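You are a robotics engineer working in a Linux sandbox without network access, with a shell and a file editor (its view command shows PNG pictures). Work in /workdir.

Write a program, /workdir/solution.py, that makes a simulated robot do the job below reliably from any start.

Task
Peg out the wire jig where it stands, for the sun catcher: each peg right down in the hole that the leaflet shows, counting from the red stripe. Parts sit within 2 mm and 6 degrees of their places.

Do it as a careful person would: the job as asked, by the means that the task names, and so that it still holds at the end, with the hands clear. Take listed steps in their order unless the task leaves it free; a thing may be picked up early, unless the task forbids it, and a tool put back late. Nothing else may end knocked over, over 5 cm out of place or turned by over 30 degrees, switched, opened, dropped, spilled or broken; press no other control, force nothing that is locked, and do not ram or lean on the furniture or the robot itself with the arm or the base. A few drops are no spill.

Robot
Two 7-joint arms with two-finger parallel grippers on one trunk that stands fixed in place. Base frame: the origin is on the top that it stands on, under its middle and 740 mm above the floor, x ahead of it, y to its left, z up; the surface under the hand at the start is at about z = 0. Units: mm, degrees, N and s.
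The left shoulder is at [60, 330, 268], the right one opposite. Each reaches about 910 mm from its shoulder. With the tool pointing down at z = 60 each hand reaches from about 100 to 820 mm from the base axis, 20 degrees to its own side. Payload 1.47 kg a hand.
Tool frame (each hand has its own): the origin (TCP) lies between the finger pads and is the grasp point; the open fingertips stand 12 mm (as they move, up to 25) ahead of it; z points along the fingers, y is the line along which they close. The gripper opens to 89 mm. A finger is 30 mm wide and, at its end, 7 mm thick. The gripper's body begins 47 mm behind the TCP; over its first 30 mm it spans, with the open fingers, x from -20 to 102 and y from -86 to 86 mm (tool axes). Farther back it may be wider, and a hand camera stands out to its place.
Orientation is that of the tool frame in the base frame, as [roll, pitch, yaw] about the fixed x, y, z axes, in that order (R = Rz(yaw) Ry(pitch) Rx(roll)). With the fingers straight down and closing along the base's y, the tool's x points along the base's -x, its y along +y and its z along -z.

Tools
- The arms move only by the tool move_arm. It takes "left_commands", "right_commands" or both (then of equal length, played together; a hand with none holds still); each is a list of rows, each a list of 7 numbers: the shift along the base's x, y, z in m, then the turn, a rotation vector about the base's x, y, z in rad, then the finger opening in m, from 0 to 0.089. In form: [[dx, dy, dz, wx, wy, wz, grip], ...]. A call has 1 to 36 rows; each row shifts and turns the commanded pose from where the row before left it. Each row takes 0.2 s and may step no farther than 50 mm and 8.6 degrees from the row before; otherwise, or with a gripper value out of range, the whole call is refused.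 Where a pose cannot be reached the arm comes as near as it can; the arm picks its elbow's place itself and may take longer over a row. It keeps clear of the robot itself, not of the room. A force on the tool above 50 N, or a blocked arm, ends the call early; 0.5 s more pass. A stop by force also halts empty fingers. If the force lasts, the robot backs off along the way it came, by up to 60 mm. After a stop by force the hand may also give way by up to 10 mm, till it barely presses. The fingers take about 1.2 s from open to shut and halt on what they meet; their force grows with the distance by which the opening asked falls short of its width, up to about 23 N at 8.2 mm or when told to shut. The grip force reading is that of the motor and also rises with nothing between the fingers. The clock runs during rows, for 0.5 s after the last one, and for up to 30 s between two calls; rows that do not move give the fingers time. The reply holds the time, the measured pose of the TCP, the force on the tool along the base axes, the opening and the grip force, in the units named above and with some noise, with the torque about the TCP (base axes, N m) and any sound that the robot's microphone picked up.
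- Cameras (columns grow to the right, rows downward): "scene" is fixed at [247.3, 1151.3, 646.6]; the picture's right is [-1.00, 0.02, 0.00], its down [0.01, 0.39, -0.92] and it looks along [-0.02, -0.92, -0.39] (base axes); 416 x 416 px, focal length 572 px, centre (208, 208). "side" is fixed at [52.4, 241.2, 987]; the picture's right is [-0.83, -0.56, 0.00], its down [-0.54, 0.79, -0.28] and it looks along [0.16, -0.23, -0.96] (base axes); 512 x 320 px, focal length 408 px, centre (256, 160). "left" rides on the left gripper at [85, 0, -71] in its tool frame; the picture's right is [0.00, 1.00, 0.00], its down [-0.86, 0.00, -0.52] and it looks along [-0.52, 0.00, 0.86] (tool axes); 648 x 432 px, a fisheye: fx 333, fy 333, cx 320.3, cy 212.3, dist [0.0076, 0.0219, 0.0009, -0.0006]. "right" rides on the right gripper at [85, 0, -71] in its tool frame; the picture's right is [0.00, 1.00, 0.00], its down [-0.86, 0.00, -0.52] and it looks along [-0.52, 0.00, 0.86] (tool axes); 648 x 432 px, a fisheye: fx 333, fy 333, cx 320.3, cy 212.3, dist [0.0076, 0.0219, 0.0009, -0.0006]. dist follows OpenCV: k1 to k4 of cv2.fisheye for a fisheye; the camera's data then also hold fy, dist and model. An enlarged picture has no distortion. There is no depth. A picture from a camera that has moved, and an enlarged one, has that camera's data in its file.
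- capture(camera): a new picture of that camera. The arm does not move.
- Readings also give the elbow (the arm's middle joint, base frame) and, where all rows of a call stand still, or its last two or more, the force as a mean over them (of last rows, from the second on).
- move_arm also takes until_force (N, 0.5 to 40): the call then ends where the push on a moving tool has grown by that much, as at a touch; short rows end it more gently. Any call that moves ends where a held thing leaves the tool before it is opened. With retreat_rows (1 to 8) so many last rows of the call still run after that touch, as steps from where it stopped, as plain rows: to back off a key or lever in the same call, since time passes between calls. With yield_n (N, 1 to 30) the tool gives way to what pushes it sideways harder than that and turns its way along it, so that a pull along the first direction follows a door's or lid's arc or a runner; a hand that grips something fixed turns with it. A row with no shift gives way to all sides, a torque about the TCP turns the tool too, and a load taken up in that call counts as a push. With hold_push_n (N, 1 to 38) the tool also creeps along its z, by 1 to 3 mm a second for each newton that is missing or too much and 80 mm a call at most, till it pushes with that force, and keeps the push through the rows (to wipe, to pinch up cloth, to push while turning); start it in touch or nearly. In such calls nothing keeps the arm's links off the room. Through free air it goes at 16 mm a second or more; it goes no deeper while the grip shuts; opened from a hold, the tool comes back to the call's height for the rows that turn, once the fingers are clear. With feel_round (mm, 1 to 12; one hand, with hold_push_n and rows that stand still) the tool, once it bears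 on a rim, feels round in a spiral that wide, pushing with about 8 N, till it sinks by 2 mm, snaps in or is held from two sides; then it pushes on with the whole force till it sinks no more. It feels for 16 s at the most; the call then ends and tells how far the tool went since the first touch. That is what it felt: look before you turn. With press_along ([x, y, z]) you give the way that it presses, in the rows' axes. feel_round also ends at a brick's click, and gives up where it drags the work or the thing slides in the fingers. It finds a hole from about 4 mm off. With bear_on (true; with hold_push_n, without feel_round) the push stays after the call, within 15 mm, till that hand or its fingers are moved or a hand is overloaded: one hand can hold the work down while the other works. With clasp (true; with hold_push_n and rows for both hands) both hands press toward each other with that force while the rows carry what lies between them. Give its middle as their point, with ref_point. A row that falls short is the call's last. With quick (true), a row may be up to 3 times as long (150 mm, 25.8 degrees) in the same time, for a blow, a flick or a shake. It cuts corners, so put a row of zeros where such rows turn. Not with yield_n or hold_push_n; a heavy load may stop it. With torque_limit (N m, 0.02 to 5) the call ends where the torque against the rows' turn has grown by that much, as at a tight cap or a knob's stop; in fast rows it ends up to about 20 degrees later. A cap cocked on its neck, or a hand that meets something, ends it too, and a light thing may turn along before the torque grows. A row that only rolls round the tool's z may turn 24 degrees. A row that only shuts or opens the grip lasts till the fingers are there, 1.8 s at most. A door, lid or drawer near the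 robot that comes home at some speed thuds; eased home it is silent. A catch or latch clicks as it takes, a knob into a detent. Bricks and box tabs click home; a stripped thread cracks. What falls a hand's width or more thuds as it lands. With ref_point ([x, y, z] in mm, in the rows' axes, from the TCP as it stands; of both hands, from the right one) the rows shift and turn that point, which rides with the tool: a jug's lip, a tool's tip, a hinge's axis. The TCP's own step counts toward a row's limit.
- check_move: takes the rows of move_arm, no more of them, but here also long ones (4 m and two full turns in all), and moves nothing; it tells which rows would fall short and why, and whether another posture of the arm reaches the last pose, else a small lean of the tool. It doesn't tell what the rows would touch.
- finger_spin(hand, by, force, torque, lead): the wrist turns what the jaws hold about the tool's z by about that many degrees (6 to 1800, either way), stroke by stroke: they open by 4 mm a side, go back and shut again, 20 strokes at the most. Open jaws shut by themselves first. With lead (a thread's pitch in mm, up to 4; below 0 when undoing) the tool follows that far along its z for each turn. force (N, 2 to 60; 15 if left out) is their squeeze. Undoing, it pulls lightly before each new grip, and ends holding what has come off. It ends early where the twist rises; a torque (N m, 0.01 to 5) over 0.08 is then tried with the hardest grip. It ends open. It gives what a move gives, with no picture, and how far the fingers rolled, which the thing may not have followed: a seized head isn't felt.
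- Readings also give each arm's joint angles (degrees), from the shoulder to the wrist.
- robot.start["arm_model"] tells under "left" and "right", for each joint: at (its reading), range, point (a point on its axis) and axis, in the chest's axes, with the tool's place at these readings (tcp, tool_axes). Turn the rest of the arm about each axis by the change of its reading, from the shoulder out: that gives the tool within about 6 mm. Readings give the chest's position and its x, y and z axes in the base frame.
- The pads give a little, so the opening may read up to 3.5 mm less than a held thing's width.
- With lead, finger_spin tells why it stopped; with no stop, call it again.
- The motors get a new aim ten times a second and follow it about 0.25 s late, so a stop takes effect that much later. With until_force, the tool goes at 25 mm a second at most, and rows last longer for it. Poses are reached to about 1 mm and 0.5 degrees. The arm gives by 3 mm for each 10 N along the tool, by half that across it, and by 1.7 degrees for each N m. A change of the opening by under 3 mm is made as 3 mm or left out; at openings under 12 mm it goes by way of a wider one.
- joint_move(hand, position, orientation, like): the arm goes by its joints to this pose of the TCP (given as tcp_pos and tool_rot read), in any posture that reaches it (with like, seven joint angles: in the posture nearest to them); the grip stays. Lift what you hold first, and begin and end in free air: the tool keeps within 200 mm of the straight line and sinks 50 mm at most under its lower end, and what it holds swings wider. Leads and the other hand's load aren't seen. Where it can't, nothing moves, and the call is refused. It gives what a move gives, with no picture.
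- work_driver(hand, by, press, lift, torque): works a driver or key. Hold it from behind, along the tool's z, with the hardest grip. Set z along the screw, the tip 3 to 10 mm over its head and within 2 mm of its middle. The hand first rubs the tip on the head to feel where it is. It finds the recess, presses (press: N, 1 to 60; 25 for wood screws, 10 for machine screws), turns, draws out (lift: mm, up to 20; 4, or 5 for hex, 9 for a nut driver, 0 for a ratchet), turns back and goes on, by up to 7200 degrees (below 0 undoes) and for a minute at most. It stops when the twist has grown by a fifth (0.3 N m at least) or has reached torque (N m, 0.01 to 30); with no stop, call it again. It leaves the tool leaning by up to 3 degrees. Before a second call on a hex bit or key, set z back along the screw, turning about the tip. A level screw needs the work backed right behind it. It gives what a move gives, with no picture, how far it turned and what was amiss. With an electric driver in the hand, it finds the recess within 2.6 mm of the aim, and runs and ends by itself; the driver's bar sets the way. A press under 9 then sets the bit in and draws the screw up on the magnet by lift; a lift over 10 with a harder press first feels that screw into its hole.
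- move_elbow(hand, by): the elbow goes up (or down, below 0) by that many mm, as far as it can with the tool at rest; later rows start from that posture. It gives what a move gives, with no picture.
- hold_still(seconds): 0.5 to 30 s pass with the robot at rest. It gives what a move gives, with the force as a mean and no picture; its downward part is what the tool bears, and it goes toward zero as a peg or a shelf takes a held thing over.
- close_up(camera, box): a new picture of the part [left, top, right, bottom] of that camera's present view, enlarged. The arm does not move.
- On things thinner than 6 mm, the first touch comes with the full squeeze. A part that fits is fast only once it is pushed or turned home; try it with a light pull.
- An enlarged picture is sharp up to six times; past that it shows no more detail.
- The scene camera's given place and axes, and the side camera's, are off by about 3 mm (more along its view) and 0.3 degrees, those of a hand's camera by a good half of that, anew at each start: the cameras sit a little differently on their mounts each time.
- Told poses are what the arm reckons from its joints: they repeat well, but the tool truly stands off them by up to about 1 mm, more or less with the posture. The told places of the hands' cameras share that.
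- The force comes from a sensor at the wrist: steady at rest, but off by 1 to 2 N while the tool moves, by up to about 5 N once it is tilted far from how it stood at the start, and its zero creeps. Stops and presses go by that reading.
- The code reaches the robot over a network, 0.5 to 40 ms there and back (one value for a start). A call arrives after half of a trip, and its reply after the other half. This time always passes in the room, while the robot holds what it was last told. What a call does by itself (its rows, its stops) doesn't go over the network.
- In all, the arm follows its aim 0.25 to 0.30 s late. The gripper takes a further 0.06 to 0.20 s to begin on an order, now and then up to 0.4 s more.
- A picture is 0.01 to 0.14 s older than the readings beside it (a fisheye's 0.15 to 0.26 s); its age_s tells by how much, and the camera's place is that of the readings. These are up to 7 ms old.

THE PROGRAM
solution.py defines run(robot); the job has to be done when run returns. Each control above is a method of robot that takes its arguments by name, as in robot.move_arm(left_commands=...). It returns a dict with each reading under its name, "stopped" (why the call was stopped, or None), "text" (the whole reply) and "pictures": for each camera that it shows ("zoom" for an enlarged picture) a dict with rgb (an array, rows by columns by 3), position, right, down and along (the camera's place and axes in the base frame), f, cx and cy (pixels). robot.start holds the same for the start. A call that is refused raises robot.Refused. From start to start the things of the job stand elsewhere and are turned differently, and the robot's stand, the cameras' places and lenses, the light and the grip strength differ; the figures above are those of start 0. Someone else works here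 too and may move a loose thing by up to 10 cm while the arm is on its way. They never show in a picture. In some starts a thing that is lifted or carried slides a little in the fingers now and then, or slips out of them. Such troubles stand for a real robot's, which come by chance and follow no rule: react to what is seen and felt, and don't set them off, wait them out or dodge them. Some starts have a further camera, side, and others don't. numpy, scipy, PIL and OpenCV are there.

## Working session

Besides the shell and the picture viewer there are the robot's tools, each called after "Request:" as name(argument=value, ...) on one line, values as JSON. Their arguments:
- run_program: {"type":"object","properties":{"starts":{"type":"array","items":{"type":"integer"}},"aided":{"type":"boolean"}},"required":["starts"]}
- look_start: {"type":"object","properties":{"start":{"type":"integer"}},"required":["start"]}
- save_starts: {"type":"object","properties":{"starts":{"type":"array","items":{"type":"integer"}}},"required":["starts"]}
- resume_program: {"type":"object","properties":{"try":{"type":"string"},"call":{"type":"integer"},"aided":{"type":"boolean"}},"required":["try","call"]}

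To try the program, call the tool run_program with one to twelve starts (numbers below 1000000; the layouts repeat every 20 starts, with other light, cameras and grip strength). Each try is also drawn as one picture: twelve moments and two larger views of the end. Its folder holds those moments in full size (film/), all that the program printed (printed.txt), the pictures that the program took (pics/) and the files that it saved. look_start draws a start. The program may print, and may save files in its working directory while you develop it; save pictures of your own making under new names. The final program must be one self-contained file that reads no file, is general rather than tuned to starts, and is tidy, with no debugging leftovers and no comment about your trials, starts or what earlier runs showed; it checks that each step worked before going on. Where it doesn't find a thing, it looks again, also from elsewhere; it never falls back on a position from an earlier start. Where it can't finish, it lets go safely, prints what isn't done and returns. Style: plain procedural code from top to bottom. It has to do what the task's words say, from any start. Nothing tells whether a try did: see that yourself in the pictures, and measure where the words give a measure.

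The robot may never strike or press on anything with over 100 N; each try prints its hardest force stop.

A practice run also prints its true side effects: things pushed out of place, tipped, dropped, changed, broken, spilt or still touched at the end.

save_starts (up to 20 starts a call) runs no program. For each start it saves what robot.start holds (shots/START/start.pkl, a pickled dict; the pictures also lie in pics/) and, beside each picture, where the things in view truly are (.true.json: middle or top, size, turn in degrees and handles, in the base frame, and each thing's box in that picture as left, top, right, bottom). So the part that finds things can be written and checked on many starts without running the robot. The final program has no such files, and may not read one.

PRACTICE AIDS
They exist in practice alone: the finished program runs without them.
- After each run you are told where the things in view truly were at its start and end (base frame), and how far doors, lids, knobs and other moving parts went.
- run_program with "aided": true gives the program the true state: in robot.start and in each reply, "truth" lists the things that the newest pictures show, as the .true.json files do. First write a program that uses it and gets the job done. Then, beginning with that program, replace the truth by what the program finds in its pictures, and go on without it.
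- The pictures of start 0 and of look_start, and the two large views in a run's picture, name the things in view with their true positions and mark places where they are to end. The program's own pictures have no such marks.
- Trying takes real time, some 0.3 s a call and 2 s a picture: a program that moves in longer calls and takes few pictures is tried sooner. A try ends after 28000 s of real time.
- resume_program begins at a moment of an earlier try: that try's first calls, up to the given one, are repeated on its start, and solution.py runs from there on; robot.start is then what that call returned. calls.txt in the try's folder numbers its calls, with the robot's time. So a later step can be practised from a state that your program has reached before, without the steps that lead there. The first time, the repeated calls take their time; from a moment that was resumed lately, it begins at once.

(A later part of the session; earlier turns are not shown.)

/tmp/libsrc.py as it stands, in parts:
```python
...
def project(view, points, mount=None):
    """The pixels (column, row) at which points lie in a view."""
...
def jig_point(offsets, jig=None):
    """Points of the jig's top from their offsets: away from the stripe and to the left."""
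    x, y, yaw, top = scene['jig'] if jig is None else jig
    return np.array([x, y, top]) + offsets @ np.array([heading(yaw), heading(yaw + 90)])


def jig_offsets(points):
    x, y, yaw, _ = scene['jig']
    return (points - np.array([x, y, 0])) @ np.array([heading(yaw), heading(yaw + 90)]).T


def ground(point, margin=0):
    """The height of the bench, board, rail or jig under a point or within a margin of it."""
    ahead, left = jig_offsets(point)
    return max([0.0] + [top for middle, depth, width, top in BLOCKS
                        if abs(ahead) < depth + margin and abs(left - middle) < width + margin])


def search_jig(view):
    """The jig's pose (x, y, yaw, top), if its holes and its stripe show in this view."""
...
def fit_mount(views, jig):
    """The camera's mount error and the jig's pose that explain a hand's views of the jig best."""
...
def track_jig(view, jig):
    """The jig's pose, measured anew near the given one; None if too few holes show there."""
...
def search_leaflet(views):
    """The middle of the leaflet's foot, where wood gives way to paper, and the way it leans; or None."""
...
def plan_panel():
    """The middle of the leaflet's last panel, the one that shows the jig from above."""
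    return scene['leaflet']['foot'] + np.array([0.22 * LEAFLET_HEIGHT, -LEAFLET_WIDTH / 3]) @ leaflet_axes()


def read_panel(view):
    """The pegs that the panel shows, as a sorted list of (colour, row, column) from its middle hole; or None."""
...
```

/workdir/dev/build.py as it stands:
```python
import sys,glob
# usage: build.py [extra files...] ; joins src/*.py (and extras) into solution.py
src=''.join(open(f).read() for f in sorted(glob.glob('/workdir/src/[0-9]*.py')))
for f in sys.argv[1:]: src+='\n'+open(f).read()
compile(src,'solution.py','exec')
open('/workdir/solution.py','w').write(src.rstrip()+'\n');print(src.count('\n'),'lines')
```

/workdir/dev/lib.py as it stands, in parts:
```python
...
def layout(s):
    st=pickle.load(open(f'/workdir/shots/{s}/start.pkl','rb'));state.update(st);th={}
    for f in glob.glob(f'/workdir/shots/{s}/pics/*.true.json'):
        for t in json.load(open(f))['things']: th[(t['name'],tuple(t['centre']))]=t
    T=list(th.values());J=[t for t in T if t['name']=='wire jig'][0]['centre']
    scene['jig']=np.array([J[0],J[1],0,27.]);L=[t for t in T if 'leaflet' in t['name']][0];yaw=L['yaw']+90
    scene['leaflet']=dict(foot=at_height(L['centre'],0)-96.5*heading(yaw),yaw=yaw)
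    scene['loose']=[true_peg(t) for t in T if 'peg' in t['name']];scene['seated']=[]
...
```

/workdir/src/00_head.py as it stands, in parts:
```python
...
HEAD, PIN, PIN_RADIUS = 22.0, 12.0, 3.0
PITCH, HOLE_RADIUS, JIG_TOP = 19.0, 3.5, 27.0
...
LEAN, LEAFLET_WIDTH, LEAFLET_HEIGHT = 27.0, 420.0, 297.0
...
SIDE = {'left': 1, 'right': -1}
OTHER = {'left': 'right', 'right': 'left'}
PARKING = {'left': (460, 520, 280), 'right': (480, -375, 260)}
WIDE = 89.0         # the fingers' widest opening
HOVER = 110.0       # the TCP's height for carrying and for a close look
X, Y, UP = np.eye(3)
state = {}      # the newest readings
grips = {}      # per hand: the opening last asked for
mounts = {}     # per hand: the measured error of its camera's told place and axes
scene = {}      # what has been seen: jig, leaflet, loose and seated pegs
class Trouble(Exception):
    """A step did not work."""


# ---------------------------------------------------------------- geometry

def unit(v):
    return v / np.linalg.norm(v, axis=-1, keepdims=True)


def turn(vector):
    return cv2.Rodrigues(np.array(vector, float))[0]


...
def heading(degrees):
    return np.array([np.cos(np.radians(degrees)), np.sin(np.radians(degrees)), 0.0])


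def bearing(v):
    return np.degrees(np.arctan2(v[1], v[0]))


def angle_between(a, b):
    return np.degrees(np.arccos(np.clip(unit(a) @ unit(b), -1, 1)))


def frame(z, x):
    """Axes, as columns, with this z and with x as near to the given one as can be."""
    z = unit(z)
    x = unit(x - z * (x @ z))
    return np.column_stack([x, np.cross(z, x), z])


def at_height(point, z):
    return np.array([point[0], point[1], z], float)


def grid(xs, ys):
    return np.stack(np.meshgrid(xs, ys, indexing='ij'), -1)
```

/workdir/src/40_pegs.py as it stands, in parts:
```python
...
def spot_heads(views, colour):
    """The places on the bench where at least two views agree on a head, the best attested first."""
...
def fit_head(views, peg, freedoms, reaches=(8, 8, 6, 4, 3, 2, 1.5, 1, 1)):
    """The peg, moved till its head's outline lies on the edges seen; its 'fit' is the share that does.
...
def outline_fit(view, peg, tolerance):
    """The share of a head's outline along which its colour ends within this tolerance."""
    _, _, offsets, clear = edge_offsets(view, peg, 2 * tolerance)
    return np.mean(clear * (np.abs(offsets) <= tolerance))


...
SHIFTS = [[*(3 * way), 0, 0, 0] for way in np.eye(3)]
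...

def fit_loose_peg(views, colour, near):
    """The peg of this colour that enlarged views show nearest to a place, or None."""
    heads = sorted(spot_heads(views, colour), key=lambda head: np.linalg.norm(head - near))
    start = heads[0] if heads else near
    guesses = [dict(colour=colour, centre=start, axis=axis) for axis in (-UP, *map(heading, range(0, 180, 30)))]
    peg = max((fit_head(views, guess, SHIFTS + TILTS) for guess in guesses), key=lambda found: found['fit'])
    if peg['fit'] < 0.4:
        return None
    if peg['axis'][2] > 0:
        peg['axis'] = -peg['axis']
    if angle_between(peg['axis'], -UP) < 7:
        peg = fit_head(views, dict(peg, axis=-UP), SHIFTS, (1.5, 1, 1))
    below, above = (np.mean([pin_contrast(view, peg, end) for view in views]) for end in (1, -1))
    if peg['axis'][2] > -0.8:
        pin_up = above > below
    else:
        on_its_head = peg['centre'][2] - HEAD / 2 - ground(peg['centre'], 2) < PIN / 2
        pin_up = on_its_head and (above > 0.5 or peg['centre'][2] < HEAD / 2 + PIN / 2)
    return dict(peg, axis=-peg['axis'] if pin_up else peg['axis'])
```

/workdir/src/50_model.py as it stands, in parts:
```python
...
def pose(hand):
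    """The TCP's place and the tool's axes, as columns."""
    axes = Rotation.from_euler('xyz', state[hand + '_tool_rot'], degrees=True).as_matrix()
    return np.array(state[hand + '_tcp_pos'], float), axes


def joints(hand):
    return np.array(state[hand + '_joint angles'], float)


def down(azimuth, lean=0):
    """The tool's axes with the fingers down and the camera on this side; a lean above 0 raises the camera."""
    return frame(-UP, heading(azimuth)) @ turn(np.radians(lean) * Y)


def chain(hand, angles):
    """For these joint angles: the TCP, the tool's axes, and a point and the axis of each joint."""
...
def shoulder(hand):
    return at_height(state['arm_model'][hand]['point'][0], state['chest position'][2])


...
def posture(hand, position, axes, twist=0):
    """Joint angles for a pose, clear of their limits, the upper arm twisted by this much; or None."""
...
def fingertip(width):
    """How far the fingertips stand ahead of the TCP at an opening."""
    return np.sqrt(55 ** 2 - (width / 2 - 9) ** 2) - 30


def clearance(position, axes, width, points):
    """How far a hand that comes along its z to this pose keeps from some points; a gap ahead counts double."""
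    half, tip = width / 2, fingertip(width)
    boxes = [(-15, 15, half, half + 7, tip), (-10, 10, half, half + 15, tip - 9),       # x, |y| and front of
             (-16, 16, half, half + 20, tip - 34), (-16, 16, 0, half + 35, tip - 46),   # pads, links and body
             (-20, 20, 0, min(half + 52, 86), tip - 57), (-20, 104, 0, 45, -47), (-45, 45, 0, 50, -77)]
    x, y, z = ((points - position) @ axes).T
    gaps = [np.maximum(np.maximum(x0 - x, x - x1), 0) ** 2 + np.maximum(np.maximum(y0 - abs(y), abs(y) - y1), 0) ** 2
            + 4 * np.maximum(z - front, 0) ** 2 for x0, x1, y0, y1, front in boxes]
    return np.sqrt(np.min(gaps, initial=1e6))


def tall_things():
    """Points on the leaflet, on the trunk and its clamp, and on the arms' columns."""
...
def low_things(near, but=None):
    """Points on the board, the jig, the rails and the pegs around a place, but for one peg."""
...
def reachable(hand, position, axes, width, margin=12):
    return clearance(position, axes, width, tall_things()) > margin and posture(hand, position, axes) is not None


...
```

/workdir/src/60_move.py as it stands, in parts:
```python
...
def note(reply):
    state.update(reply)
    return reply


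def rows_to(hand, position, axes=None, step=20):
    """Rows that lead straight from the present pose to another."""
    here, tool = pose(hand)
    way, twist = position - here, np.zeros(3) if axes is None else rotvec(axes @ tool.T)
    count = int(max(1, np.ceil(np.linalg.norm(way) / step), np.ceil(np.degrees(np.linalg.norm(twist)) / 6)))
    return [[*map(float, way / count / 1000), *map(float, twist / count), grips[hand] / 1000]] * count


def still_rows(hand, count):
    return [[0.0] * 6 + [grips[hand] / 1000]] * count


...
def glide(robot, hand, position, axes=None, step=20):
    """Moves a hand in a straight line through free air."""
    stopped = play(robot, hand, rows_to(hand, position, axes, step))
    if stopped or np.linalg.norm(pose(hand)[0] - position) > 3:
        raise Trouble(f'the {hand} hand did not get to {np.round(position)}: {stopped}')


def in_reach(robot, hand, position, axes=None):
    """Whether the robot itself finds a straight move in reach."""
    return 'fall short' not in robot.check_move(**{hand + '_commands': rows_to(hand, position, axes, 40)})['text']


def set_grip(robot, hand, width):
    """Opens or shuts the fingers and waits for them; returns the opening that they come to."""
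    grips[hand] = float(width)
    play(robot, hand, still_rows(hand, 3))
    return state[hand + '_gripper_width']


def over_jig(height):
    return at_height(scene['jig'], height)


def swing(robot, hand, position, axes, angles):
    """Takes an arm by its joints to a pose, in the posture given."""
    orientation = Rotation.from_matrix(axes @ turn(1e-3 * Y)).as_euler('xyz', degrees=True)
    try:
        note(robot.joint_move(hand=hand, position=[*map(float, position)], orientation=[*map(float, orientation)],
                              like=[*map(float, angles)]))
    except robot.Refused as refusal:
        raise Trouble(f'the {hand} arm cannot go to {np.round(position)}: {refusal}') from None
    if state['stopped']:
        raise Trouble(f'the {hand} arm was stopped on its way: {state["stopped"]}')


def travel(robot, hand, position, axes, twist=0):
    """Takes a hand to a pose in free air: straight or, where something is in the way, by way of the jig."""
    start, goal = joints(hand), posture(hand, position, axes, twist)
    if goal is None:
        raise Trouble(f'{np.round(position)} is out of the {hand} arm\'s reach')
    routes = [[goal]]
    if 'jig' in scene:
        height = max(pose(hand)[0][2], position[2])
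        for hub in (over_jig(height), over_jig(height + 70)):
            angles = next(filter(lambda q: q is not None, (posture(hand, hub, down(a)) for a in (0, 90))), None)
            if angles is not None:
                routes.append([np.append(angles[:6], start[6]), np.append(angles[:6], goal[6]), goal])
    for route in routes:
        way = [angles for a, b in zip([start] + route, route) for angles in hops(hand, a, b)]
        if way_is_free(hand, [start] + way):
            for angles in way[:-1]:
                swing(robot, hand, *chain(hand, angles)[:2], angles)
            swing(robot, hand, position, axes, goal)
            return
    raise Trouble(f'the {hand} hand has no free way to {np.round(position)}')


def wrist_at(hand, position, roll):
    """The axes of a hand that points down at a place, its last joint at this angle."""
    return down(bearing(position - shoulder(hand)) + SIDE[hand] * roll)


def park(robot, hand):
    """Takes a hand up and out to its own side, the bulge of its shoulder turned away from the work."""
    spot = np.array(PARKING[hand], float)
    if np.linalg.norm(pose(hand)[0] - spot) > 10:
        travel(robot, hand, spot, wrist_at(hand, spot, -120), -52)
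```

```bash
cd /workdir && python - <<'E'
s=open('src/00_head.py').read()
s=s.replace("PARKING = {'left': (460, 520, 280), 'right': (480, -375, 260)}\n","PARKING = {'left': np.array([460, 520, 280.0]), 'right': np.array([480, -375, 260.0])}\nGATE = {'left': np.array([340, 300, 270.0]), 'right': np.array([340, -300, 270.0])}    # on the way to parking\nMEETING = np.array([280, 0, 200.0])     # where one hand passes a peg to the other\n")
s=s.replace("mounts = {} ","held = {}       # per hand: the peg that it holds, in its tool frame\nlenses = {}     # per hand: its camera's data, in its tool frame\nmounts = {} ")
s=s.replace('''    """A step did not work."""
''','''    """A step did not work."""


class NoWay(Trouble):
    """An arm cannot get to a pose; nothing has been touched."""
''')
open('src/00_head.py','w').write(s)

s=open('src/50_model.py').read()
i=s.index("    boxes = [");j=s.index("    return np.sqrt(np.min(gaps")
s=s[:i]+'''    boxes = [(-15, 15, half + 7, tip), (-10, 10, half + 15, tip - 9), (-16, 16, half + 20, tip - 34),
             (-16, 16, half + 35, tip - 46), (-20, 20, min(half + 52, 86), tip - 57),
             (-20, 104, 25, -47), (-45, 45, 50, -77)]       # pads, links, camera and wrist: x from, to, y, front
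    x, y, z = ((points - position) @ axes).T
    gaps = [np.maximum(np.maximum(least - x, x - most), 0) ** 2 + np.maximum(np.abs(y) - side, 0) ** 2
            + 4 * np.maximum(z - front, 0) ** 2 for least, most, side, front in boxes]
'''+s[j:]
open('src/50_model.py','w').write(s)

s=open('src/60_move.py').read()
s=s.replace("raise Trouble(f'the {hand} arm cannot","raise NoWay(f'the {hand} arm cannot").replace("raise Trouble(f'{np.round(position)} is out","raise NoWay(f'{np.round(position)} is out").replace("raise Trouble(f'the {hand} hand has no","raise NoWay(f'the {hand} hand has no")
i=s.index("def park(")
s=s[:i]+'''def travel_to_any(robot, hand, poses):
    """Takes a hand to the first of some poses that it can get to; returns that pose's number."""
    for number, (position, axes) in enumerate(poses[:12]):
        try:
            travel(robot, hand, position, axes)
            return number
        except NoWay:
            continue
    raise NoWay(f'the {hand} hand cannot get to where it is needed')


def is_parked(hand):
    return np.linalg.norm(pose(hand)[0] - PARKING[hand]) < 10


def park(robot, hand):
    """Takes a hand up and out to its own side, the bulge of its shoulder turned away from the work."""
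    if not is_parked(hand):
        travel(robot, hand, GATE[hand], wrist_at(hand, GATE[hand], -120))
        travel(robot, hand, PARKING[hand], wrist_at(hand, PARKING[hand], -120), -52)


def unpark(robot, hand):
    if is_parked(hand):
        travel(robot, hand, GATE[hand], wrist_at(hand, GATE[hand], -120))


def take_turn(robot, hand):
    """Leaves the bench to one hand."""
    park(robot, OTHER[hand])
    unpark(robot, hand)
    scene['hand'] = hand


def wrist_turn(hand, position, axes):
    """About how far the last joint has to turn for a pose."""
    roll = SIDE[hand] * (bearing(axes[:, 0]) - bearing(position - shoulder(hand)))
    return abs((roll + 180) % 360 - 180 - joints(hand)[6])

'''
open('src/60_move.py','w').write(s)
s=open('src/40_pegs.py').read()
s=s.replace('''def fit_loose_peg(views, colour, near):
    """The peg of this colour that enlarged views show nearest to a place, or None."""
    heads = sorted(spot_heads(views, colour), key=lambda head: np.linalg.norm(head - near))
    start = heads[0] if heads else near
    guesses = [dict(colour=colour, centre=start,''','''def fit_loose_peg(views, colour, near):
    """The peg of this colour that enlarged views show at about this place, or None."""
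    guesses = [dict(colour=colour, centre=near,''')
open('src/40_pegs.py','w').write(s)
E
cat > src/70_look.py <<'E'

# ---------------------------------------------------------------- looking

def lens_of(hand, picture):
    """A hand camera's data, in the tool frame."""
    position, axes = pose(hand)
    lens = dict(picture, hand=hand, position=(picture['position'] - position) @ axes)
    return dict(lens, **{name: picture[name] @ axes for name in ('right', 'down', 'along')})


def look(robot, hand, target=None, half=None):
    """A view by a hand's camera: the whole picture, or an enlarged one that shows so much around a target."""
    note(robot.hold_still(seconds=0.5))
    if target is None:
        return dict(note(robot.capture(camera=hand))['pictures'][hand], hand=hand)
    position, axes = pose(hand)
    lens, local = lenses[hand], (target - position) @ axes
    size = np.array(lens['rgb'].shape[1::-1])
    reach = min(lens['f'] * np.arctan(half / np.linalg.norm(local - lens['position'])), size.min() / 2)
    middle = np.clip(project(lens, local), reach, size - reach)
    box = [int(edge) for edge in (*(middle - reach), *(middle + reach))]
    return dict(note(robot.close_up(camera=hand, box=box))['pictures']['zoom'], hand=hand)


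def look_from(robot, hand, position, azimuth, target=None, half=None):
    """A view from a place, with the camera as near to this side as can be; None if the hand cannot get there."""
    poses = [(position, down(azimuth + off)) for off in (0, 15, -15, 30, -30, 50, -50)]
    try:
        travel_to_any(robot, hand, [p for p in poses if reachable(hand, *p, WIDE)])
    except NoWay:
        return None
    return look(robot, hand, target, half)


def locate_jig(robot, hand):
    """Searches the bench for the jig."""
    set_grip(robot, hand, WIDE)
    for x, y, azimuth in ((210, -30, 180), (150, -60, 165), (270, 20, 180), (230, 60, 120), (260, -90, -120)):
        view = look_from(robot, hand, np.array([x, y, 270.0]), azimuth)
        jig = None if view is None else search_jig(view)
        if jig is not None:
            scene['jig'] = jig
            return
    raise Trouble('the jig was not found')


def calibrate(robot, hand):
    """Measures how a hand's camera sits on its mount, by looking at the jig from several sides."""
    views = []
    for height, rolls in ((150, (-130, -10, 110)), (180, (150, 50, -70))):
        for roll in rolls:
            azimuth = bearing(wrist_at(hand, over_jig(height), roll)[:, 0])
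            view = look_from(robot, hand, over_jig(height), azimuth, over_jig(JIG_TOP), 85)
            views += [] if view is None else [view]
        fit = fit_mount(views, scene['jig'])
        if fit is not None:
            mounts[hand], scene['jig'] = fit
            return
        locate_jig(robot, hand)
        views = []
    raise Trouble(f'the {hand} camera does not see the jig\'s holes')


def could_be_loose(point):
    """Whether a place is on the bench around the board, and neither the leaflet's nor a seated peg's."""
    ahead, left = jig_offsets(point)
    yaw = scene['leaflet']['yaw']
    behind, beside = (point - scene['leaflet']['foot']) @ np.array([heading(yaw), heading(yaw + 90)]).T
    return (abs(ahead) < 300 and abs(left) < 430 and (behind < 0 or abs(beside) > LEAFLET_WIDTH / 2)
            and all(np.linalg.norm(point - peg['centre']) > 11 for peg in scene['seated']))


def survey(robot):
    """Looks over the bench, from other places each time, for the leaflet and the loose pegs."""
    hand = scene['hand']
    set_grip(robot, hand, WIDE)
    scene['surveys'] += 1
    shift = 35 * heading(137 * scene['surveys']) if scene['surveys'] > 1 else 0
    places = [(-60, -80, 180), (-60, 80, 180), (10, -70, 90), (10, 70, -90)]
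    places.sort(key=lambda place: wrist_turn(hand, over_jig(0), down(place[2])))
    views = [look_from(robot, hand, over_jig(270) + [x, y, 0] + shift, azimuth) for x, y, azimuth in places]
    views = [view for view in views if view is not None]
    leaflet = search_leaflet(views) if views else None
    if leaflet is not None:
        scene['leaflet'] = leaflet
    if 'leaflet' not in scene:
        raise Trouble('the leaflet was not found')
    scene['loose'] = [dict(colour=colour, centre=head, axis=-UP)
                      for colour in RADIUS for head in spot_heads(views, colour) if could_be_loose(head)]


def read_leaflet(robot):
    """The pegs that the leaflet asks for, once two looks at it agree."""
    hand, readings = scene['hand'], []
    for before, beside, height in ((60, 0, 220), (80, 20, 200), (50, -15, 250), (100, 40, 180), (70, 30, 280)):
        yaw = scene['leaflet']['yaw']
        position = at_height(plan_panel() - before * heading(yaw) + beside * heading(yaw + 90), height)
        view = look_from(robot, hand, position, yaw + 180, plan_panel(), 95)
        reading = None if view is None else read_panel(view)
        if reading and reading in readings:
            return reading
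        readings.append(reading)
    raise Trouble('the leaflet could not be read')


def hover_poses(hand, point):
    """The poses for a close look at a place: upright ones first, and those that need little turning."""
    poses = []
    for lean, azimuth in itertools.product((0, -15), range(0, 360, 20)):
        axes = down(azimuth, lean)
        position = point + axes[:, 2] * (HOVER - point[2]) / axes[2, 2]
        if clearance(position, axes, WIDE, tall_things()) > 14:
            poses.append((wrist_turn(hand, position, axes) - 30 * lean, position, axes))
    poses.sort(key=lambda option: option[0])
    return list(itertools.islice(((p, a) for _, p, a in poses if posture(hand, p, a) is not None), 16))


def inspect(robot, peg):
    """Looks closely from two sides at a peg and at all that is near it; returns the peg as it truly stands."""
    place = peg['centre']
    hands = sorted(SIDE, key=lambda hand: (len(hover_poses(hand, place)) < 6, hand != scene['hand']))
    scene['loose'] = [other for other in scene['loose'] if other is not peg]
    for hand in hands:
        poses = hover_poses(hand, place)
        if len(poses) < 2:
            continue
        take_turn(robot, hand)
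        set_grip(robot, hand, WIDE)
        try:
            first = poses[travel_to_any(robot, hand, poses)][1]
            views = [look(robot, hand, place, 70)]
            travel_to_any(robot, hand, [(position, axes) for position, axes in hover_poses(hand, place)
                                        if angle_between(axes[:, 0], first[:, 0]) > 35])
            views.append(look(robot, hand, place, 70))
            break
        except NoWay:
            continue
    else:
        raise Trouble(f'no hand gets to the {peg["colour"]} peg at {np.round(place)}')
    near = [other for other in scene['loose'] if np.linalg.norm(other['centre'] - place) < 45]
    guesses = [(colour, head) for colour in RADIUS for head in spot_heads(views, colour)]
    found = []
    for colour, guess in guesses + [(other['colour'], other['centre']) for other in [peg] + near]:
        if could_be_loose(guess) and all(np.linalg.norm(guess - seen['centre']) > 11 for seen in found):
            seen = fit_loose_peg(views, colour, guess)
            if seen and could_be_loose(seen['centre']) and is_apart(seen, found, 11):
                found.append(seen)
    scene['loose'] = found + [other for other in scene['loose']
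                              if np.linalg.norm(other['centre'] - place) >= 45 and is_apart(other, found, 18)]
    found = [seen for seen in found if seen['colour'] == peg['colour']]
    if not found:
        raise Trouble(f'there is no {peg["colour"]} peg at {np.round(place)}')
    return min(found, key=lambda seen: np.linalg.norm(seen['centre'] - place))


def is_apart(peg, others, distance):
    return all(np.linalg.norm(peg['centre'] - other['centre']) > distance
               for other in others if other['colour'] == peg['colour'])


def in_base(hand, peg):
    """A peg that is given in a hand's tool frame, in the base frame."""
    position, axes = pose(hand)
    return dict(peg, centre=position + axes @ peg['centre'], axis=axes @ peg['axis'])


def in_tool(hand, peg):
    """A peg between a hand's shut pads, in the tool frame."""
    position, axes = pose(hand)
    return dict(peg, centre=(peg['centre'] - position) @ axes * [1, 0, 1], axis=unit(peg['axis'] @ axes * [1, 0, 1]))


def pitch_of(peg):
    """The angle from the tool's z toward its x at which a held peg's pin points."""
    return np.degrees(np.arctan2(peg['axis'][0], peg['axis'][2]))


def is_holding(hand):
    return hand in held and abs(state[hand + '_gripper_width'] - 2 * RADIUS[held[hand]['colour']]) < 3.5


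def check_hold(robot, hand):
    """Measures how the held peg sits between the fingers now; returns the view."""
    peg = in_base(hand, held[hand])
    view = look(robot, hand, peg['centre'], 48)
    if not is_holding(hand):
        raise Trouble(f'the {peg["colour"]} peg is not between the {hand} pads')
    x, y, z = pose(hand)[1].T
    freedoms = [[*(2 * x), 0, 0, 0], [*(0.3 * y), 0, 0, 0], [*(2 * z), 0, 0, 0], [0, 0, 0, *(0.15 * y)]]
    guesses = [dict(peg, centre=peg['centre'] + ahead * z, axis=turn(np.radians(pitch) * y) @ peg['axis'])
               for ahead in (0, 7) for pitch in (0, -25, 25, -55, 55)]
    best = fit_head([view], peg, freedoms, (3, 2, 1.5, 1, 1, 1))
    if best['fit'] < 0.75:
        other = max((fit_head([view], guess, freedoms) for guess in guesses), key=lambda found: found['fit'])
        best = other if other['fit'] > best['fit'] + 0.08 else best
    if best['fit'] < 0.35:
        raise Trouble(f'the {peg["colour"]} peg is not seen between the {hand} pads')
    held[hand] = in_tool(hand, best)
    return view

E
cat > src/80_handle.py <<'E'

# ---------------------------------------------------------------- handling a peg

def free_length(peg):
    """How much of a held peg's head stands clear of the fingers for the other hand to take."""
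    if -160 < pitch_of(peg) < 65:
        return 0
    tip = fingertip(2 * RADIUS[peg['colour']])
    corners = np.array([[-15, 0, tip], [15, 0, tip], [-15, 0, tip - 30]])
    return np.min((corners - peg['centre']) @ peg['axis']) + HEAD / 2


def grasp_options(peg):
    """The ways to take a peg: cost, tool axes, and how far the head lies along x and behind the fingertips."""
    radius, axis = RADIUS[peg['colour']], peg['axis']
    if abs(axis[2]) > 0.9:
        sides = range(0, 360, 15) if abs(axis[2]) > 0.99 else (bearing(axis), bearing(axis) + 180)
        depths = ((0, 5), (4, 1)) if axis[2] < 0 else ((0, -2),)
        return [(cost - lean, down(side, lean), 0, depth)
                for side in sides for lean in (0, -15) for cost, depth in depths]
    sides = {0: ((0, -17), (2, -15), (4, -13), (40, 0), (41, 7), (41, -7), (43, 12), (46, 16)),
             180: ((40, 0), (41, 7), (41, -7), (43, 13), (43, -13), (46, 17), (46, -17))}
    return [(cost + extra - lean, down(bearing(axis) + side, lean), along, depth)
            for side, places in sides.items() for cost, along in places for lean in (0, -15)
            for extra, depth in ((0, min(radius - 2, 7)), (3, 3))]


def plan_grasps(peg):
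    """The grasps that keep clear of all else, the best first: hand, TCP, axes and opening."""
    width = 2 * RADIUS[peg['colour']]
    low, tall = low_things(peg['centre'], peg), tall_things()
    grasps = []
    for (cost, axes, along, depth), play_each_side in itertools.product(grasp_options(peg), (7, 4)):
        opening = width + 2 * play_each_side
        position = peg['centre'] - axes @ [along, 0, fingertip(width) - depth]
        above_bench = position[2] + 25 * axes[2, 2] - 15 * abs(axes[2, 0])
        gap = clearance(position, axes, opening, low)
        if above_bench > 1.2 and gap > 2 and clearance(position, axes, opening, tall) > 8:
            cost += 25 / min(gap, 10) + (7 - play_each_side)
            grasps += [(cost + wrist_turn(hand, position, axes) / 60 + 6 * (hand != scene['hand']),
                        hand, position, axes, opening) for hand in SIDE]
    grasps.sort(key=lambda grasp: grasp[0])
    return (grasp[1:] for grasp in grasps if all(posture(grasp[1], position, grasp[3]) is not None
                                                 for position in (grasp[2], backed_off(grasp[2], grasp[3]))))


def backed_off(position, axes):
    """The place at carrying height from which the tool comes along its z to a position."""
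    return position + axes[:, 2] * (HOVER - position[2]) / axes[2, 2]


def feel_toward(robot, hand, position, force, step=4):
    """Moves a hand gently to a position or till it touches; returns how far short of it it stops."""
    way = unit(position - pose(hand)[0])
    play(robot, hand, rows_to(hand, position, step=step), until_force=force)
    return (position - pose(hand)[0]) @ way


def pick(robot, peg):
    """Takes up a peg that has been inspected; returns the hand that holds it."""
    for hand, position, axes, opening in itertools.islice(plan_grasps(peg), 20):
        try:
            take_turn(robot, hand)
            travel(robot, hand, backed_off(position, axes), axes)
        except NoWay:
            continue
        if in_reach(robot, hand, position):
            break
    else:
        raise Trouble(f'there is no room to take the {peg["colour"]} peg at {np.round(peg["centre"])}')
    set_grip(robot, hand, opening + 20)
    scene['loose'] = [other for other in scene['loose'] if other is not peg]
    seen = fit_head([look(robot, hand, peg['centre'], 35)], peg, SHIFTS[:2], (3, 2, 1, 1))
    if seen['fit'] < 0.3 or np.linalg.norm(seen['centre'] - peg['centre']) > 3:
        raise Trouble(f'the {peg["colour"]} peg is no longer at {np.round(peg["centre"])}')
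    position = position + seen['centre'] - peg['centre']
    set_grip(robot, hand, opening)
    glide(robot, hand, position - 35 * axes[:, 2], axes)
    if feel_toward(robot, hand, position, 6) > 2.5:
        raise Trouble(f'the fingers met something beside the {peg["colour"]} peg')
    held[hand] = in_tool(hand, seen)
    set_grip(robot, hand, 0)
    if not is_holding(hand):
        raise Trouble(f'the fingers missed the {peg["colour"]} peg')
    glide(robot, hand, pose(hand)[0] + 16 * UP, step=4)
    glide(robot, hand, backed_off(pose(hand)[0], axes))
    check_hold(robot, hand)
    return hand


def let_go(robot, hand):
    """Opens the fingers a little and draws them off the peg along the tool's z."""
    peg = held.pop(hand)
    set_grip(robot, hand, max(state[hand + '_gripper_width'], 2 * RADIUS[peg['colour']]) + 7)
    position, axes = pose(hand)
    glide(robot, hand, position - 24 * axes[:, 2], step=6)


def meeting_pose(hand):
    """The pose in which a hand holds its peg level at the meeting place, the head toward the other hand."""
    pitch, side = pitch_of(held[hand]) % 360, SIDE[hand]
    axes = down(90 * side, 90 - pitch) if pitch < 135 else down(-90 * side, 270 - pitch)
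    return MEETING - axes @ held[hand]['centre'], axes


def hand_over(robot, giver):
    """Passes a peg to the other hand, which takes it by the top of its head; returns that hand."""
    taker, colour = OTHER[giver], held[giver]['colour']
    axes = frame(SIDE[giver] * Y, UP)
    travel(robot, giver, *meeting_pose(giver))
    unpark(robot, taker)
    set_grip(robot, taker, 2 * RADIUS[colour] + 16)
    travel(robot, taker, MEETING - 110 * axes[:, 2], axes)
    check_hold(robot, giver)
    if free_length(held[giver]) < 7.5:
        raise Trouble(f'too little of the {colour} peg stands out of the {giver} fingers')
    glide(robot, giver, *meeting_pose(giver))
    peg = in_base(giver, held[giver])
    depth = min(free_length(held[giver]) - 2, 16)
    position = peg['centre'] - (fingertip(2 * RADIUS[colour]) + HEAD / 2 - depth) * axes[:, 2]
    glide(robot, taker, position - 20 * axes[:, 2], axes)
    if feel_toward(robot, taker, position, 4, 3) > 2.5:
        raise Trouble(f'the {taker} fingers met something before the {colour} peg')
    held[taker] = in_tool(taker, peg)
    set_grip(robot, taker, 0)
    if not is_holding(taker):
        raise Trouble(f'the {taker} fingers missed the {colour} peg')
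    del held[giver]
    set_grip(robot, giver, 2 * RADIUS[colour] + 16)
    glide(robot, taker, pose(taker)[0] - 30 * axes[:, 2], step=6)
    glide(robot, taker, pose(taker)[0] - 60 * axes[:, 2])
    take_turn(robot, taker)
    return taker


def put_down(robot, hand):
    """Lays a held peg on a free part of the bench, where there is room to take it anew."""
    peg, pitch = held[hand], pitch_of(held[hand])
    lean = np.clip(min((upright - pitch for upright in (-180, -90, 0, 90, 180)), key=abs), -15, 15)
    tall, poses = tall_things(), []
    for spot in jig_point(grid(np.arange(-190, 150, 30), np.arange(-320, 321, 40)).reshape(-1, 2)):
        others = [np.linalg.norm((other['centre'] - spot)[:2]) for other in scene['loose']]
        room = np.linalg.norm((tall - spot)[:, :2], axis=1).min()
        if ground(spot, 45) == 0 and could_be_loose(spot) and min(others, default=99) > 65 and room > 90:
            stretch = abs(np.linalg.norm((spot - shoulder(hand))[:2]) - 400)
            poses += [(stretch + np.linalg.norm(spot - over_jig(0)), at_height(spot, HOVER), down(side, lean))
                      for side in (bearing(wrist_at(hand, spot, roll)[:, 0]) for roll in (-60, 60))]
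    poses = (option[1:] for option in sorted(poses, key=lambda option: option[0]))
    poses = (p for p in poses if all(reachable(hand, at_height(p[0], z), p[1], 40) for z in (HOVER, 30)))
    travel_to_any(robot, hand, list(itertools.islice(poses, 12)))
    glide(robot, hand, at_height(pose(hand)[0], 70))
    feel_toward(robot, hand, at_height(pose(hand)[0], 20), 3, 2)
    glide(robot, hand, pose(hand)[0] + 0.7 * UP)
    scene['loose'].append(in_base(hand, peg))
    let_go(robot, hand)
    glide(robot, hand, at_height(pose(hand)[0], HOVER))


def seated_peg(colour, hole):
    """A peg as it is to stand in a hole (row and column from the middle one)."""
    return dict(colour=colour, centre=jig_point(PITCH * np.array(hole)) + HEAD / 2 * UP, axis=-UP, hole=hole)


def seating_pose(hand, hole, azimuth):
    """The pose in which a hand's peg stands right down in a hole."""
    axes = down(azimuth, -pitch_of(held[hand]))
    return seated_peg(held[hand]['colour'], hole)['centre'] - axes @ held[hand]['centre'], axes


def points_down(peg):
    """Whether a peg is held so that it can be stood in a hole."""
    return -20 < pitch_of(peg) < 30 and abs(peg['centre'][0]) < 14


def follow_jig(view):
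    """Takes the jig's pose from a view, if enough of its holes show there."""
    jig = track_jig(view, scene['jig'])
    if jig is not None:
        scene['jig'] = jig
        scene['seated'] = [seated_peg(peg['colour'], peg['hole']) for peg in scene['seated']]
    return jig is not None


def insert(robot, hand, hole):
    """Sets the held peg right down into a hole and lets go of it."""
    colour = held[hand]['colour']
    low, options = low_things(seated_peg(colour, hole)['centre']), []
    for azimuth in range(0, 360, 15):
        position, axes = seating_pose(hand, hole, azimuth)
        gap = clearance(position, axes, 2 * RADIUS[colour] + 8, low)
        if gap > 1.5 and all(reachable(hand, place, axes, 40) for place in (position, position + 50 * UP)):
            options.append((60 / min(gap, 10) + wrist_turn(hand, position, axes) / 60, azimuth, position, axes))
    options.sort(key=lambda option: option[0])
    azimuth = options[travel_to_any(robot, hand, [(option[2] + 50 * UP, option[3]) for option in options])][1]
    for _ in range(4):
        view = check_hold(robot, hand)
        if not points_down(held[hand]):
            raise Trouble(f'the {colour} peg has turned in the fingers')
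        if not (follow_jig(view) or follow_jig(look(robot, hand))):
            raise Trouble('the jig is not where it stood')
        position, axes = seating_pose(hand, hole, azimuth)
        glide(robot, hand, position + 40 * UP, axes)
        glide(robot, hand, position + (PIN + 6) * UP, axes, 8)
        feel_toward(robot, hand, position - 3 * UP, 6, 1.5)
        if is_holding(hand) and pose(hand)[0][2] > position[2] + 2:
            play(robot, hand, still_rows(hand, 4), hold_push_n=12, feel_round=5, press_along=[0, 0, -1])
        if pose(hand)[0][2] < position[2] + 2:
            break
        glide(robot, hand, at_height(pose(hand)[0], position[2] + 50), step=10)
    else:
        raise Trouble(f'the {colour} peg does not go into its hole')
    let_go(robot, hand)
    glide(robot, hand, at_height(pose(hand)[0], HOVER))
    peg = seated_peg(colour, hole)
    if outline_fit(look(robot, hand, peg['centre'], 35), peg, 1.2) < 0.3:
        raise Trouble(f'the {colour} peg is not seen in its hole')
    scene['seated'].append(peg)

E
cat > src/90_run.py <<'E'

# ---------------------------------------------------------------- the job

def get_ready(robot):
    """Finds the jig, the leaflet and the pegs, and measures both cameras; returns what the leaflet asks for."""
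    for hand in SIDE:
        glide(robot, hand, at_height(pose(hand)[0], 310))
    take_turn(robot, 'right')
    locate_jig(robot, 'right')
    persist(robot, survey)
    plan = persist(robot, read_leaflet)
    calibrate(robot, 'right')
    take_turn(robot, 'left')
    calibrate(robot, 'left')
    return sorted(plan, key=lambda wanted: list(RADIUS).index(wanted[0]))


def persist(robot, step):
    """Does a step that only looks; where it fails, looks over the bench and does it again."""
    for _ in range(2):
        try:
            return step(robot)
        except Trouble as trouble:
            print(f'Looking again: {trouble}.')
            if step is not survey:
                survey(robot)
    return step(robot)


def next_peg(robot, colour, hole):
    """The loose peg to take for a hole: one that lies in its way, else the handiest of its colour."""
    if not any(peg['colour'] == colour for peg in scene['loose']):
        survey(robot)
    target = seated_peg(colour, hole)['centre']
    for peg in scene['loose']:
        if np.linalg.norm((peg['centre'] - target)[:2]) < RADIUS[colour] + 20:
            return peg
    pegs = [peg for peg in scene['loose'] if peg['colour'] == colour]
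    if not pegs:
        raise Trouble(f'no loose {colour} peg is in sight')
    return min(pegs, key=lambda peg: abs(np.linalg.norm((peg['centre'] - shoulder(scene['hand']))[:2]) - 430))


def fill_hole(robot, colour, hole):
    """Takes a peg, turns it pin down if need be, and sets it into a hole."""
    for _ in range(4):
        hand = pick(robot, inspect(robot, next_peg(robot, colour, hole)))
        if held[hand]['colour'] == colour:
            if free_length(held[hand]) > 8:
                hand = hand_over(robot, hand)
            if points_down(held[hand]):
                insert(robot, hand, hole)
                return
        put_down(robot, hand)
    raise Trouble(f'no {colour} peg could be taken pin down')


def free_hands(robot):
    """Draws both hands back from whatever they were at, and lays down what they hold."""
    for hand in SIDE:
        if not is_holding(hand) or all(map(is_holding, SIDE)) and hand != scene['hand']:
            if held.pop(hand, None):
                set_grip(robot, hand, state[hand + '_gripper_width'] + 10)
    for hand in sorted(SIDE, key=lambda hand: hand == scene['hand']):
        position, axes = pose(hand)
        if position[2] < HOVER - 5:
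            glide(robot, hand, at_height(position, HOVER), step=8)
        elif np.linalg.norm(position - MEETING) < 60 and hand != scene['hand']:
            glide(robot, hand, position - 70 * axes[:, 2], step=8)
    take_turn(robot, next(iter(held), scene['hand']))
    if held:
        put_down(robot, scene['hand'])


def review(robot):
    """Looks at the jig from two sides and keeps as seated only the pegs that stand right down in their holes."""
    hand = scene['hand']
    set_grip(robot, hand, WIDE)
    for attempt in range(2):
        rolls = sorted((-130, -50, 30, 110), key=lambda roll: abs(roll - joints(hand)[6]))
        sides = (bearing(wrist_at(hand, over_jig(170), roll)[:, 0]) for roll in rolls)
        views = (look_from(robot, hand, over_jig(170), side, over_jig(JIG_TOP), 85) for side in sides)
        views = list(itertools.islice((view for view in views if view is not None), 2))
        if len(views) == 2 and all(map(follow_jig, views)):
            break
        locate_jig(robot, hand)
    else:
        raise Trouble('the jig could not be checked')
    seated = []
    for peg in (seated_peg(colour, (row, column)) for colour, row, column in scene['plan']):
        seen = fit_head(views, peg, SHIFTS, (2, 1.5, 1, 1))
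        off = seen['centre'] - peg['centre']
        if seen['fit'] > 0.3 and np.linalg.norm(off[:2]) < 2 and abs(off[2]) < 2:
            seated.append(peg)
    scene['seated'] = seated


def open_holes():
    done = [(peg['colour'], *peg['hole']) for peg in scene['seated']]
    return [wanted for wanted in scene['plan'] if wanted not in done]


def peg_out(robot):
    """Fills the holes in the leaflet's order; after any trouble it takes stock and goes on."""
    failures = dict.fromkeys(scene['plan'], 0)
    for _ in range(60):
        to_do = [wanted for wanted in open_holes() if failures[wanted] < 6]
        try:
            if to_do:
                fill_hole(robot, to_do[0][0], to_do[0][1:])
                continue
            before = open_holes()
            review(robot)
            if open_holes() == before:
                return
        except Trouble as trouble:
            print(f'Taking stock: {trouble}.')
            if to_do:
                failures[to_do[0]] += 1
            free_hands(robot)
            review(robot)
        survey(robot)


def run(robot):
    note(robot.start)
    held.clear()
    scene.clear()
    scene.update(loose=[], seated=[], surveys=0, hand='right')
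    for hand in SIDE:
        grips[hand], mounts[hand] = WIDE, np.zeros(6)
        lenses[hand] = lens_of(hand, robot.start['pictures'][hand])
    try:
        scene['plan'] = get_ready(robot)
        peg_out(robot)
    except (Trouble, robot.Refused) as trouble:
        print(f'Stopping: {trouble}.')
    try:
        free_hands(robot)
        for hand in SIDE:
            park(robot, hand)
    except (Trouble, robot.Refused) as trouble:
        print(f'The hands could not be put away: {trouble}.')
    if 'plan' not in scene:
        print('Not done: no peg has been set.')
    elif open_holes():
        for colour, row, column in open_holes():
            print(f'Not done: the {colour} peg for row {row + 4} from the stripe, hole {4 - column} from the left.')
    else:
        print('Done: every peg stands in its hole.')
E
cat > dev/x_log.py <<'E'
import pickle, time as _time
np.set_printoptions(precision=1,suppress=True,linewidth=220)
_LOG=open('log.txt','w');_V=[];_depth=[0];_last={}
def _log(*a): print('%6.1f'%state.get('t',0),'  '*_depth[0],*a,file=_LOG,flush=True)
def _fmt(v):
    if isinstance(v,dict) and 'centre' in v: return '%s c%s a%s f%.2f'%(v['colour'],v['centre'],np.round(v['axis']*100).astype(int),v.get('fit',0))
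    if isinstance(v,dict) or hasattr(v,'move_arm'): return ''
    if isinstance(v,np.ndarray) and v.ndim==2: return 'az%.0f/z%s'%(bearing(v[:,0]),np.round(v[:,2]*100).astype(int))
    if isinstance(v,(float,np.floating)): return '%.2f'%v
    return str(v)
def _wrap(name,after=None,enter=True):
    f=globals()[name]
    def g(*a,**k):
        if enter: _log(name,*[_fmt(v) for v in a])
        _depth[0]+=1
        try: r=f(*a,**k)
        except Trouble as e: _log('!!',name,e);raise
        finally: _depth[0]-=1
        if after: _log(' ->',name,after(r,*a))
        return r
    globals()[name]=g
def _true(colour,near):
    T=[t for t in state.get('truth',[]) if colour+' peg' in t['name']]
    if not T: return ''
    t=min(T,key=lambda t:np.linalg.norm(np.array(t['centre'])-near));return 'true d%s tilt %s'%(np.array(t['centre'])-near,t['tilt'])
def _mid(p): return p['centre']+6*p['axis']
_look=look
def look(robot,hand,target=None,half=None):
    v=_look(robot,hand,target,half)
    _V.append(dict(pic={k:(cv2.imencode('.jpg',x[:,:,::-1],[1,97,cv2.IMWRITE_JPEG_SAMPLING_FACTOR,0x111111])[1] if k=='rgb' else x) for k,x in v.items()},t=state['t'],half=half,target=target,pose=pose(hand),held=dict(held),mounts=dict(mounts),scene=dict(scene),truth=state.get('truth')))
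    for t in state.get('truth') or []:
        if 'peg' not in t['name']:
            c=np.array(t['centre']);o=_last.setdefault(t['name'],c)
            if np.linalg.norm(c-o)>1.5: _log('MOVED',t['name'],o,c,t['yaw']);_last[t['name']]=c
    return v
_play=play
def play(robot,hand,rows,**o):
    r=_play(robot,hand,rows,**o)
    if r or o: _log('play',hand,o,pose(hand)[0],state[hand+'_force'],'w',state[hand+'_gripper_width'],'|',r)
    return r
_wrap('locate_jig',lambda r,*a:scene['jig'],False);_wrap('calibrate',lambda r,rb,h:(h,mounts[h],scene['jig']),False)
_wrap('survey',lambda r,*a:(scene['leaflet'],[p['colour'][0]+str(p['centre'].round()) for p in scene['loose']]),False)
_wrap('read_leaflet',lambda r,*a:len(r),False)
_wrap('inspect',lambda r,*a:_fmt(r)+' '+_true(r['colour'],_mid(r)),False);_wrap('pick',lambda r,*a:(r,_fmt(pose(r)[1])),False)
_wrap('check_hold',lambda r,rb,h:'#%d %s c%s pitch %.1f fit %.2f w %.1f free %.1f %s'%(len(_V)-1,h,held[h]['centre'],pitch_of(held[h]),held[h]['fit'],state[h+'_gripper_width'],free_length(held[h]),_true(held[h]['colour'],_mid(in_base(h,held[h])))),False)
_wrap('follow_jig',lambda r,*a:(r,scene['jig']),False)
for _n in ('hand_over','put_down','insert','fill_hole','free_hands'): _wrap(_n)
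_wrap('review',lambda r,*a:len(scene['seated']),False);_wrap('travel',None,False)
_seat=seating_pose
_ft=feel_toward
def feel_toward(robot,hand,position,force,step=4):
    r=_ft(robot,hand,position,force,step);_log('   short by %.1f'%r,'off',pose(hand)[0]-position);return r
_run=run
def run(robot):
    t0=_time.process_time()
    try: _run(robot)
    finally: pickle.dump(_V,open('views.pkl','wb'));_log('cpu %.0f'%(_time.process_time()-t0))
E
python dev/build.py dev/x_log.py && python - <<'E'
import sys;sys.path.insert(0,'dev')
from lib import *
import time
for s in range(20):
    layout(s);scene['hand']='right'
    for p in scene['loose']:
        t0=time.time();g=next(plan_grasps(p),None);n=[len(hover_poses(h,p['centre'])) for h in SIDE]
        if g is None: print(s,p,'NO GRASP');continue
        loc=(p['centre']-g[1])@g[2]
        if p['axis'][2]>-.9 or g[2][2,2]>-.99 or max(n)<10 or loc[2]>21 or g[3]-2*RADIUS[p['colour']]<14: print(s,p['colour'],p['centre'],p['axis'],g[0],'loc',loc,'az %.0f'%bearing(g[2][:,0]),'lean %.0f'%angle_between(g[2][:,2],-UP),g[3],n,'%.2fs'%(time.time()-t0))
layout(2)
for h in SIDE:
    for pitch,c in ((90,(-17,0,20)),(180,(0,0,27)),(70,(-17,0,20)),(130,(-17,0,20)),(165,(0,0,27)),(195,(0,0,27))):
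        held[h]=dict(colour='red',centre=np.array(c),axis=np.array([np.sin(np.radians(pitch)),0,np.cos(np.radians(pitch))]))
        p,R=meeting_pose(h);q=posture(h,p,R);print(h,pitch,'%.1f'%free_length(held[h]),R@held[h]['axis'],None if q is None else (q.round(),chain(h,q)[2][3].round()))
    R=frame(-SIDE[h]*Y,UP)
    for b in (110,25): q=posture(h,MEETING-b*R[:,2],R);print(h,'take',b,None if q is None else (q.round(),chain(h,q)[2][3].round()))
    print(posture(h,GATE[h],wrist_at(h,GATE[h],-120)),posture(h,PARKING[h],wrist_at(h,PARKING[h],-120),-52))
E
```

```text
1366 lines
0 red [259.1  82.   20. ] [-0.02  1.   -0.  ] right loc [-13.   0.  18.] az 91 lean 0 26.0 [16, 16] 0.15s
0 red [ 393.32 -182.52   10.75] [-0.89 -0.41  0.21] left loc [16. -0. 18.] az -155 lean 0 26.0 [16, 16] 0.14s
3 blue [497. 152.  11.] [0. 0. 1.] right loc [ 0.    0.   26.92] az 135 lean 0 38.0 [13, 12] 0.17s
7 {'colour': 'red', 'centre': array([ 384., -135.,   23.]), 'axis': array([-0., -0., -1.])} NO GRASP
7 gold [303.35 271.15   6.  ] [-0.22  0.97 -0.  ] right loc [-17.     0.    20.92] az 103 lean 0 20.0 [16, 16] 0.14s
7 {'colour': 'gold', 'centre': array([ 176., -117.,   23.]), 'axis': array([-0., -0., -1.])} NO GRASP
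8 blue [411. 274.  11.] [-0.  0.  1.] right loc [ 0.    0.   26.92] az -165 lean 0 38.0 [16, 16] 0.16s
8 red [ 475.   -148.21    9.  ] [-1.    0.03 -0.  ] right loc [-17.  -0.  18.] az 178 lean 0 32.0 [16, 16] 0.16s
10 gold [ 118. -222.   23.] [-0. -0. -1.] left loc [-0.    0.   19.92] az 0 lean 15 26.0 [8, 0] 0.17s
11 blue [495.  92.  11.] [0. 0. 1.] right loc [ 0.    0.   26.92] az -165 lean 0 38.0 [16, 16] 0.15s
11 gold [338.1 -16.   17. ] [-0.02  1.   -0.  ] right loc [-13.     0.    20.92] az 91 lean 0 26.0 [16, 16] 0.15s
12 blue [ 308.9 -111.    23. ] [ 0.02 -1.   -0.  ] right loc [-13.     0.    17.92] az -89 lean 0 38.0 [16, 16] 0.16s
14 {'colour': 'blue', 'centre': array([436., 227.,  23.]), 'axis': array([-0., -0., -1.])} NO GRASP
19 {'colour': 'red', 'centre': array([ 437., -193.,   23.]), 'axis': array([-0., -0., -1.])} NO GRASP
left 90 13.0 [ 0.  1. -0.] (array([ 55., -16.,   0., 135.,  -0.,  61., 145.]), array([ 42., 355., 564.]))
left 180 13.0 [-0.  1.  0.] (array([  16.,   -8.,    0.,  168.,  105.,   84., -160.]), array([ 70., 327., 565.]))
left 70 4.3 [ 0.  1. -0.] (array([ 61.,  -1.,   0., 117., -10.,  82., 154.]), array([ 83., 288., 562.]))
left 130 9.3 [0. 1. 0.] (array([ 45., -33.,   0., 161.,  55.,  34.,  93.]), array([-21., 410., 543.]))
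left 165 9.0 [-0.  1.  0.] None
left 195 9.0 [-0.  1. -0.] (array([  25.,  -25.,    0.,  168.,  101.,   63., -142.]), array([-10., 362., 555.]))
left take 110 (array([  -8.,   -9.,    0.,  169.,   83.,   93., -160.]), array([ 64., 330., 565.]))
left take 25 (array([  17.,   -8.,    0.,  168.,  106.,   84., -160.]), array([ 70., 327., 565.]))
[   6.09  -39.38    0.    143.9    -0.     75.49 -120.03] [  30.79  -11.38  -52.    115.55   -9.43   71.75 -112.28]
right 90 13.0 [ 0. -1. -0.] (array([ 55., -16.,   0., 135.,  -0.,  61., 145.]), array([  42., -355.,  564.]))
right 180 13.0 [-0. -1.  0.] (array([  16.,   -8.,    0.,  168.,  105.,   84., -160.]), array([  69., -327.,  565.]))
right 70 4.3 [ 0. -1. -0.] (array([ 61.,  -1.,   0., 117., -10.,  82., 154.]), array([  83., -289.,  562.]))
right 130 9.3 [ 0. -1.  0.] None
right 165 9.0 [-0. -1.  0.] None
right 195 9.0 [-0. -1. -0.] (array([  25.,  -25.,    0.,  168.,  101.,   63., -142.]), array([ -10., -363.,  555.]))
right take 110 (array([  -8.,   -9.,    0.,  169.,   83.,   93., -160.]), array([  64., -331.,  565.]))
right take 25 (array([  17.,   -8.,    0.,  168.,  106.,   84., -160.]), array([  70., -327.,  565.]))
[   6.11  -39.4     0.    143.91   -0.     75.5  -120.01] [  51.49  -17.33  -52.    122.11  -14.52   69.39 -107.89]
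```

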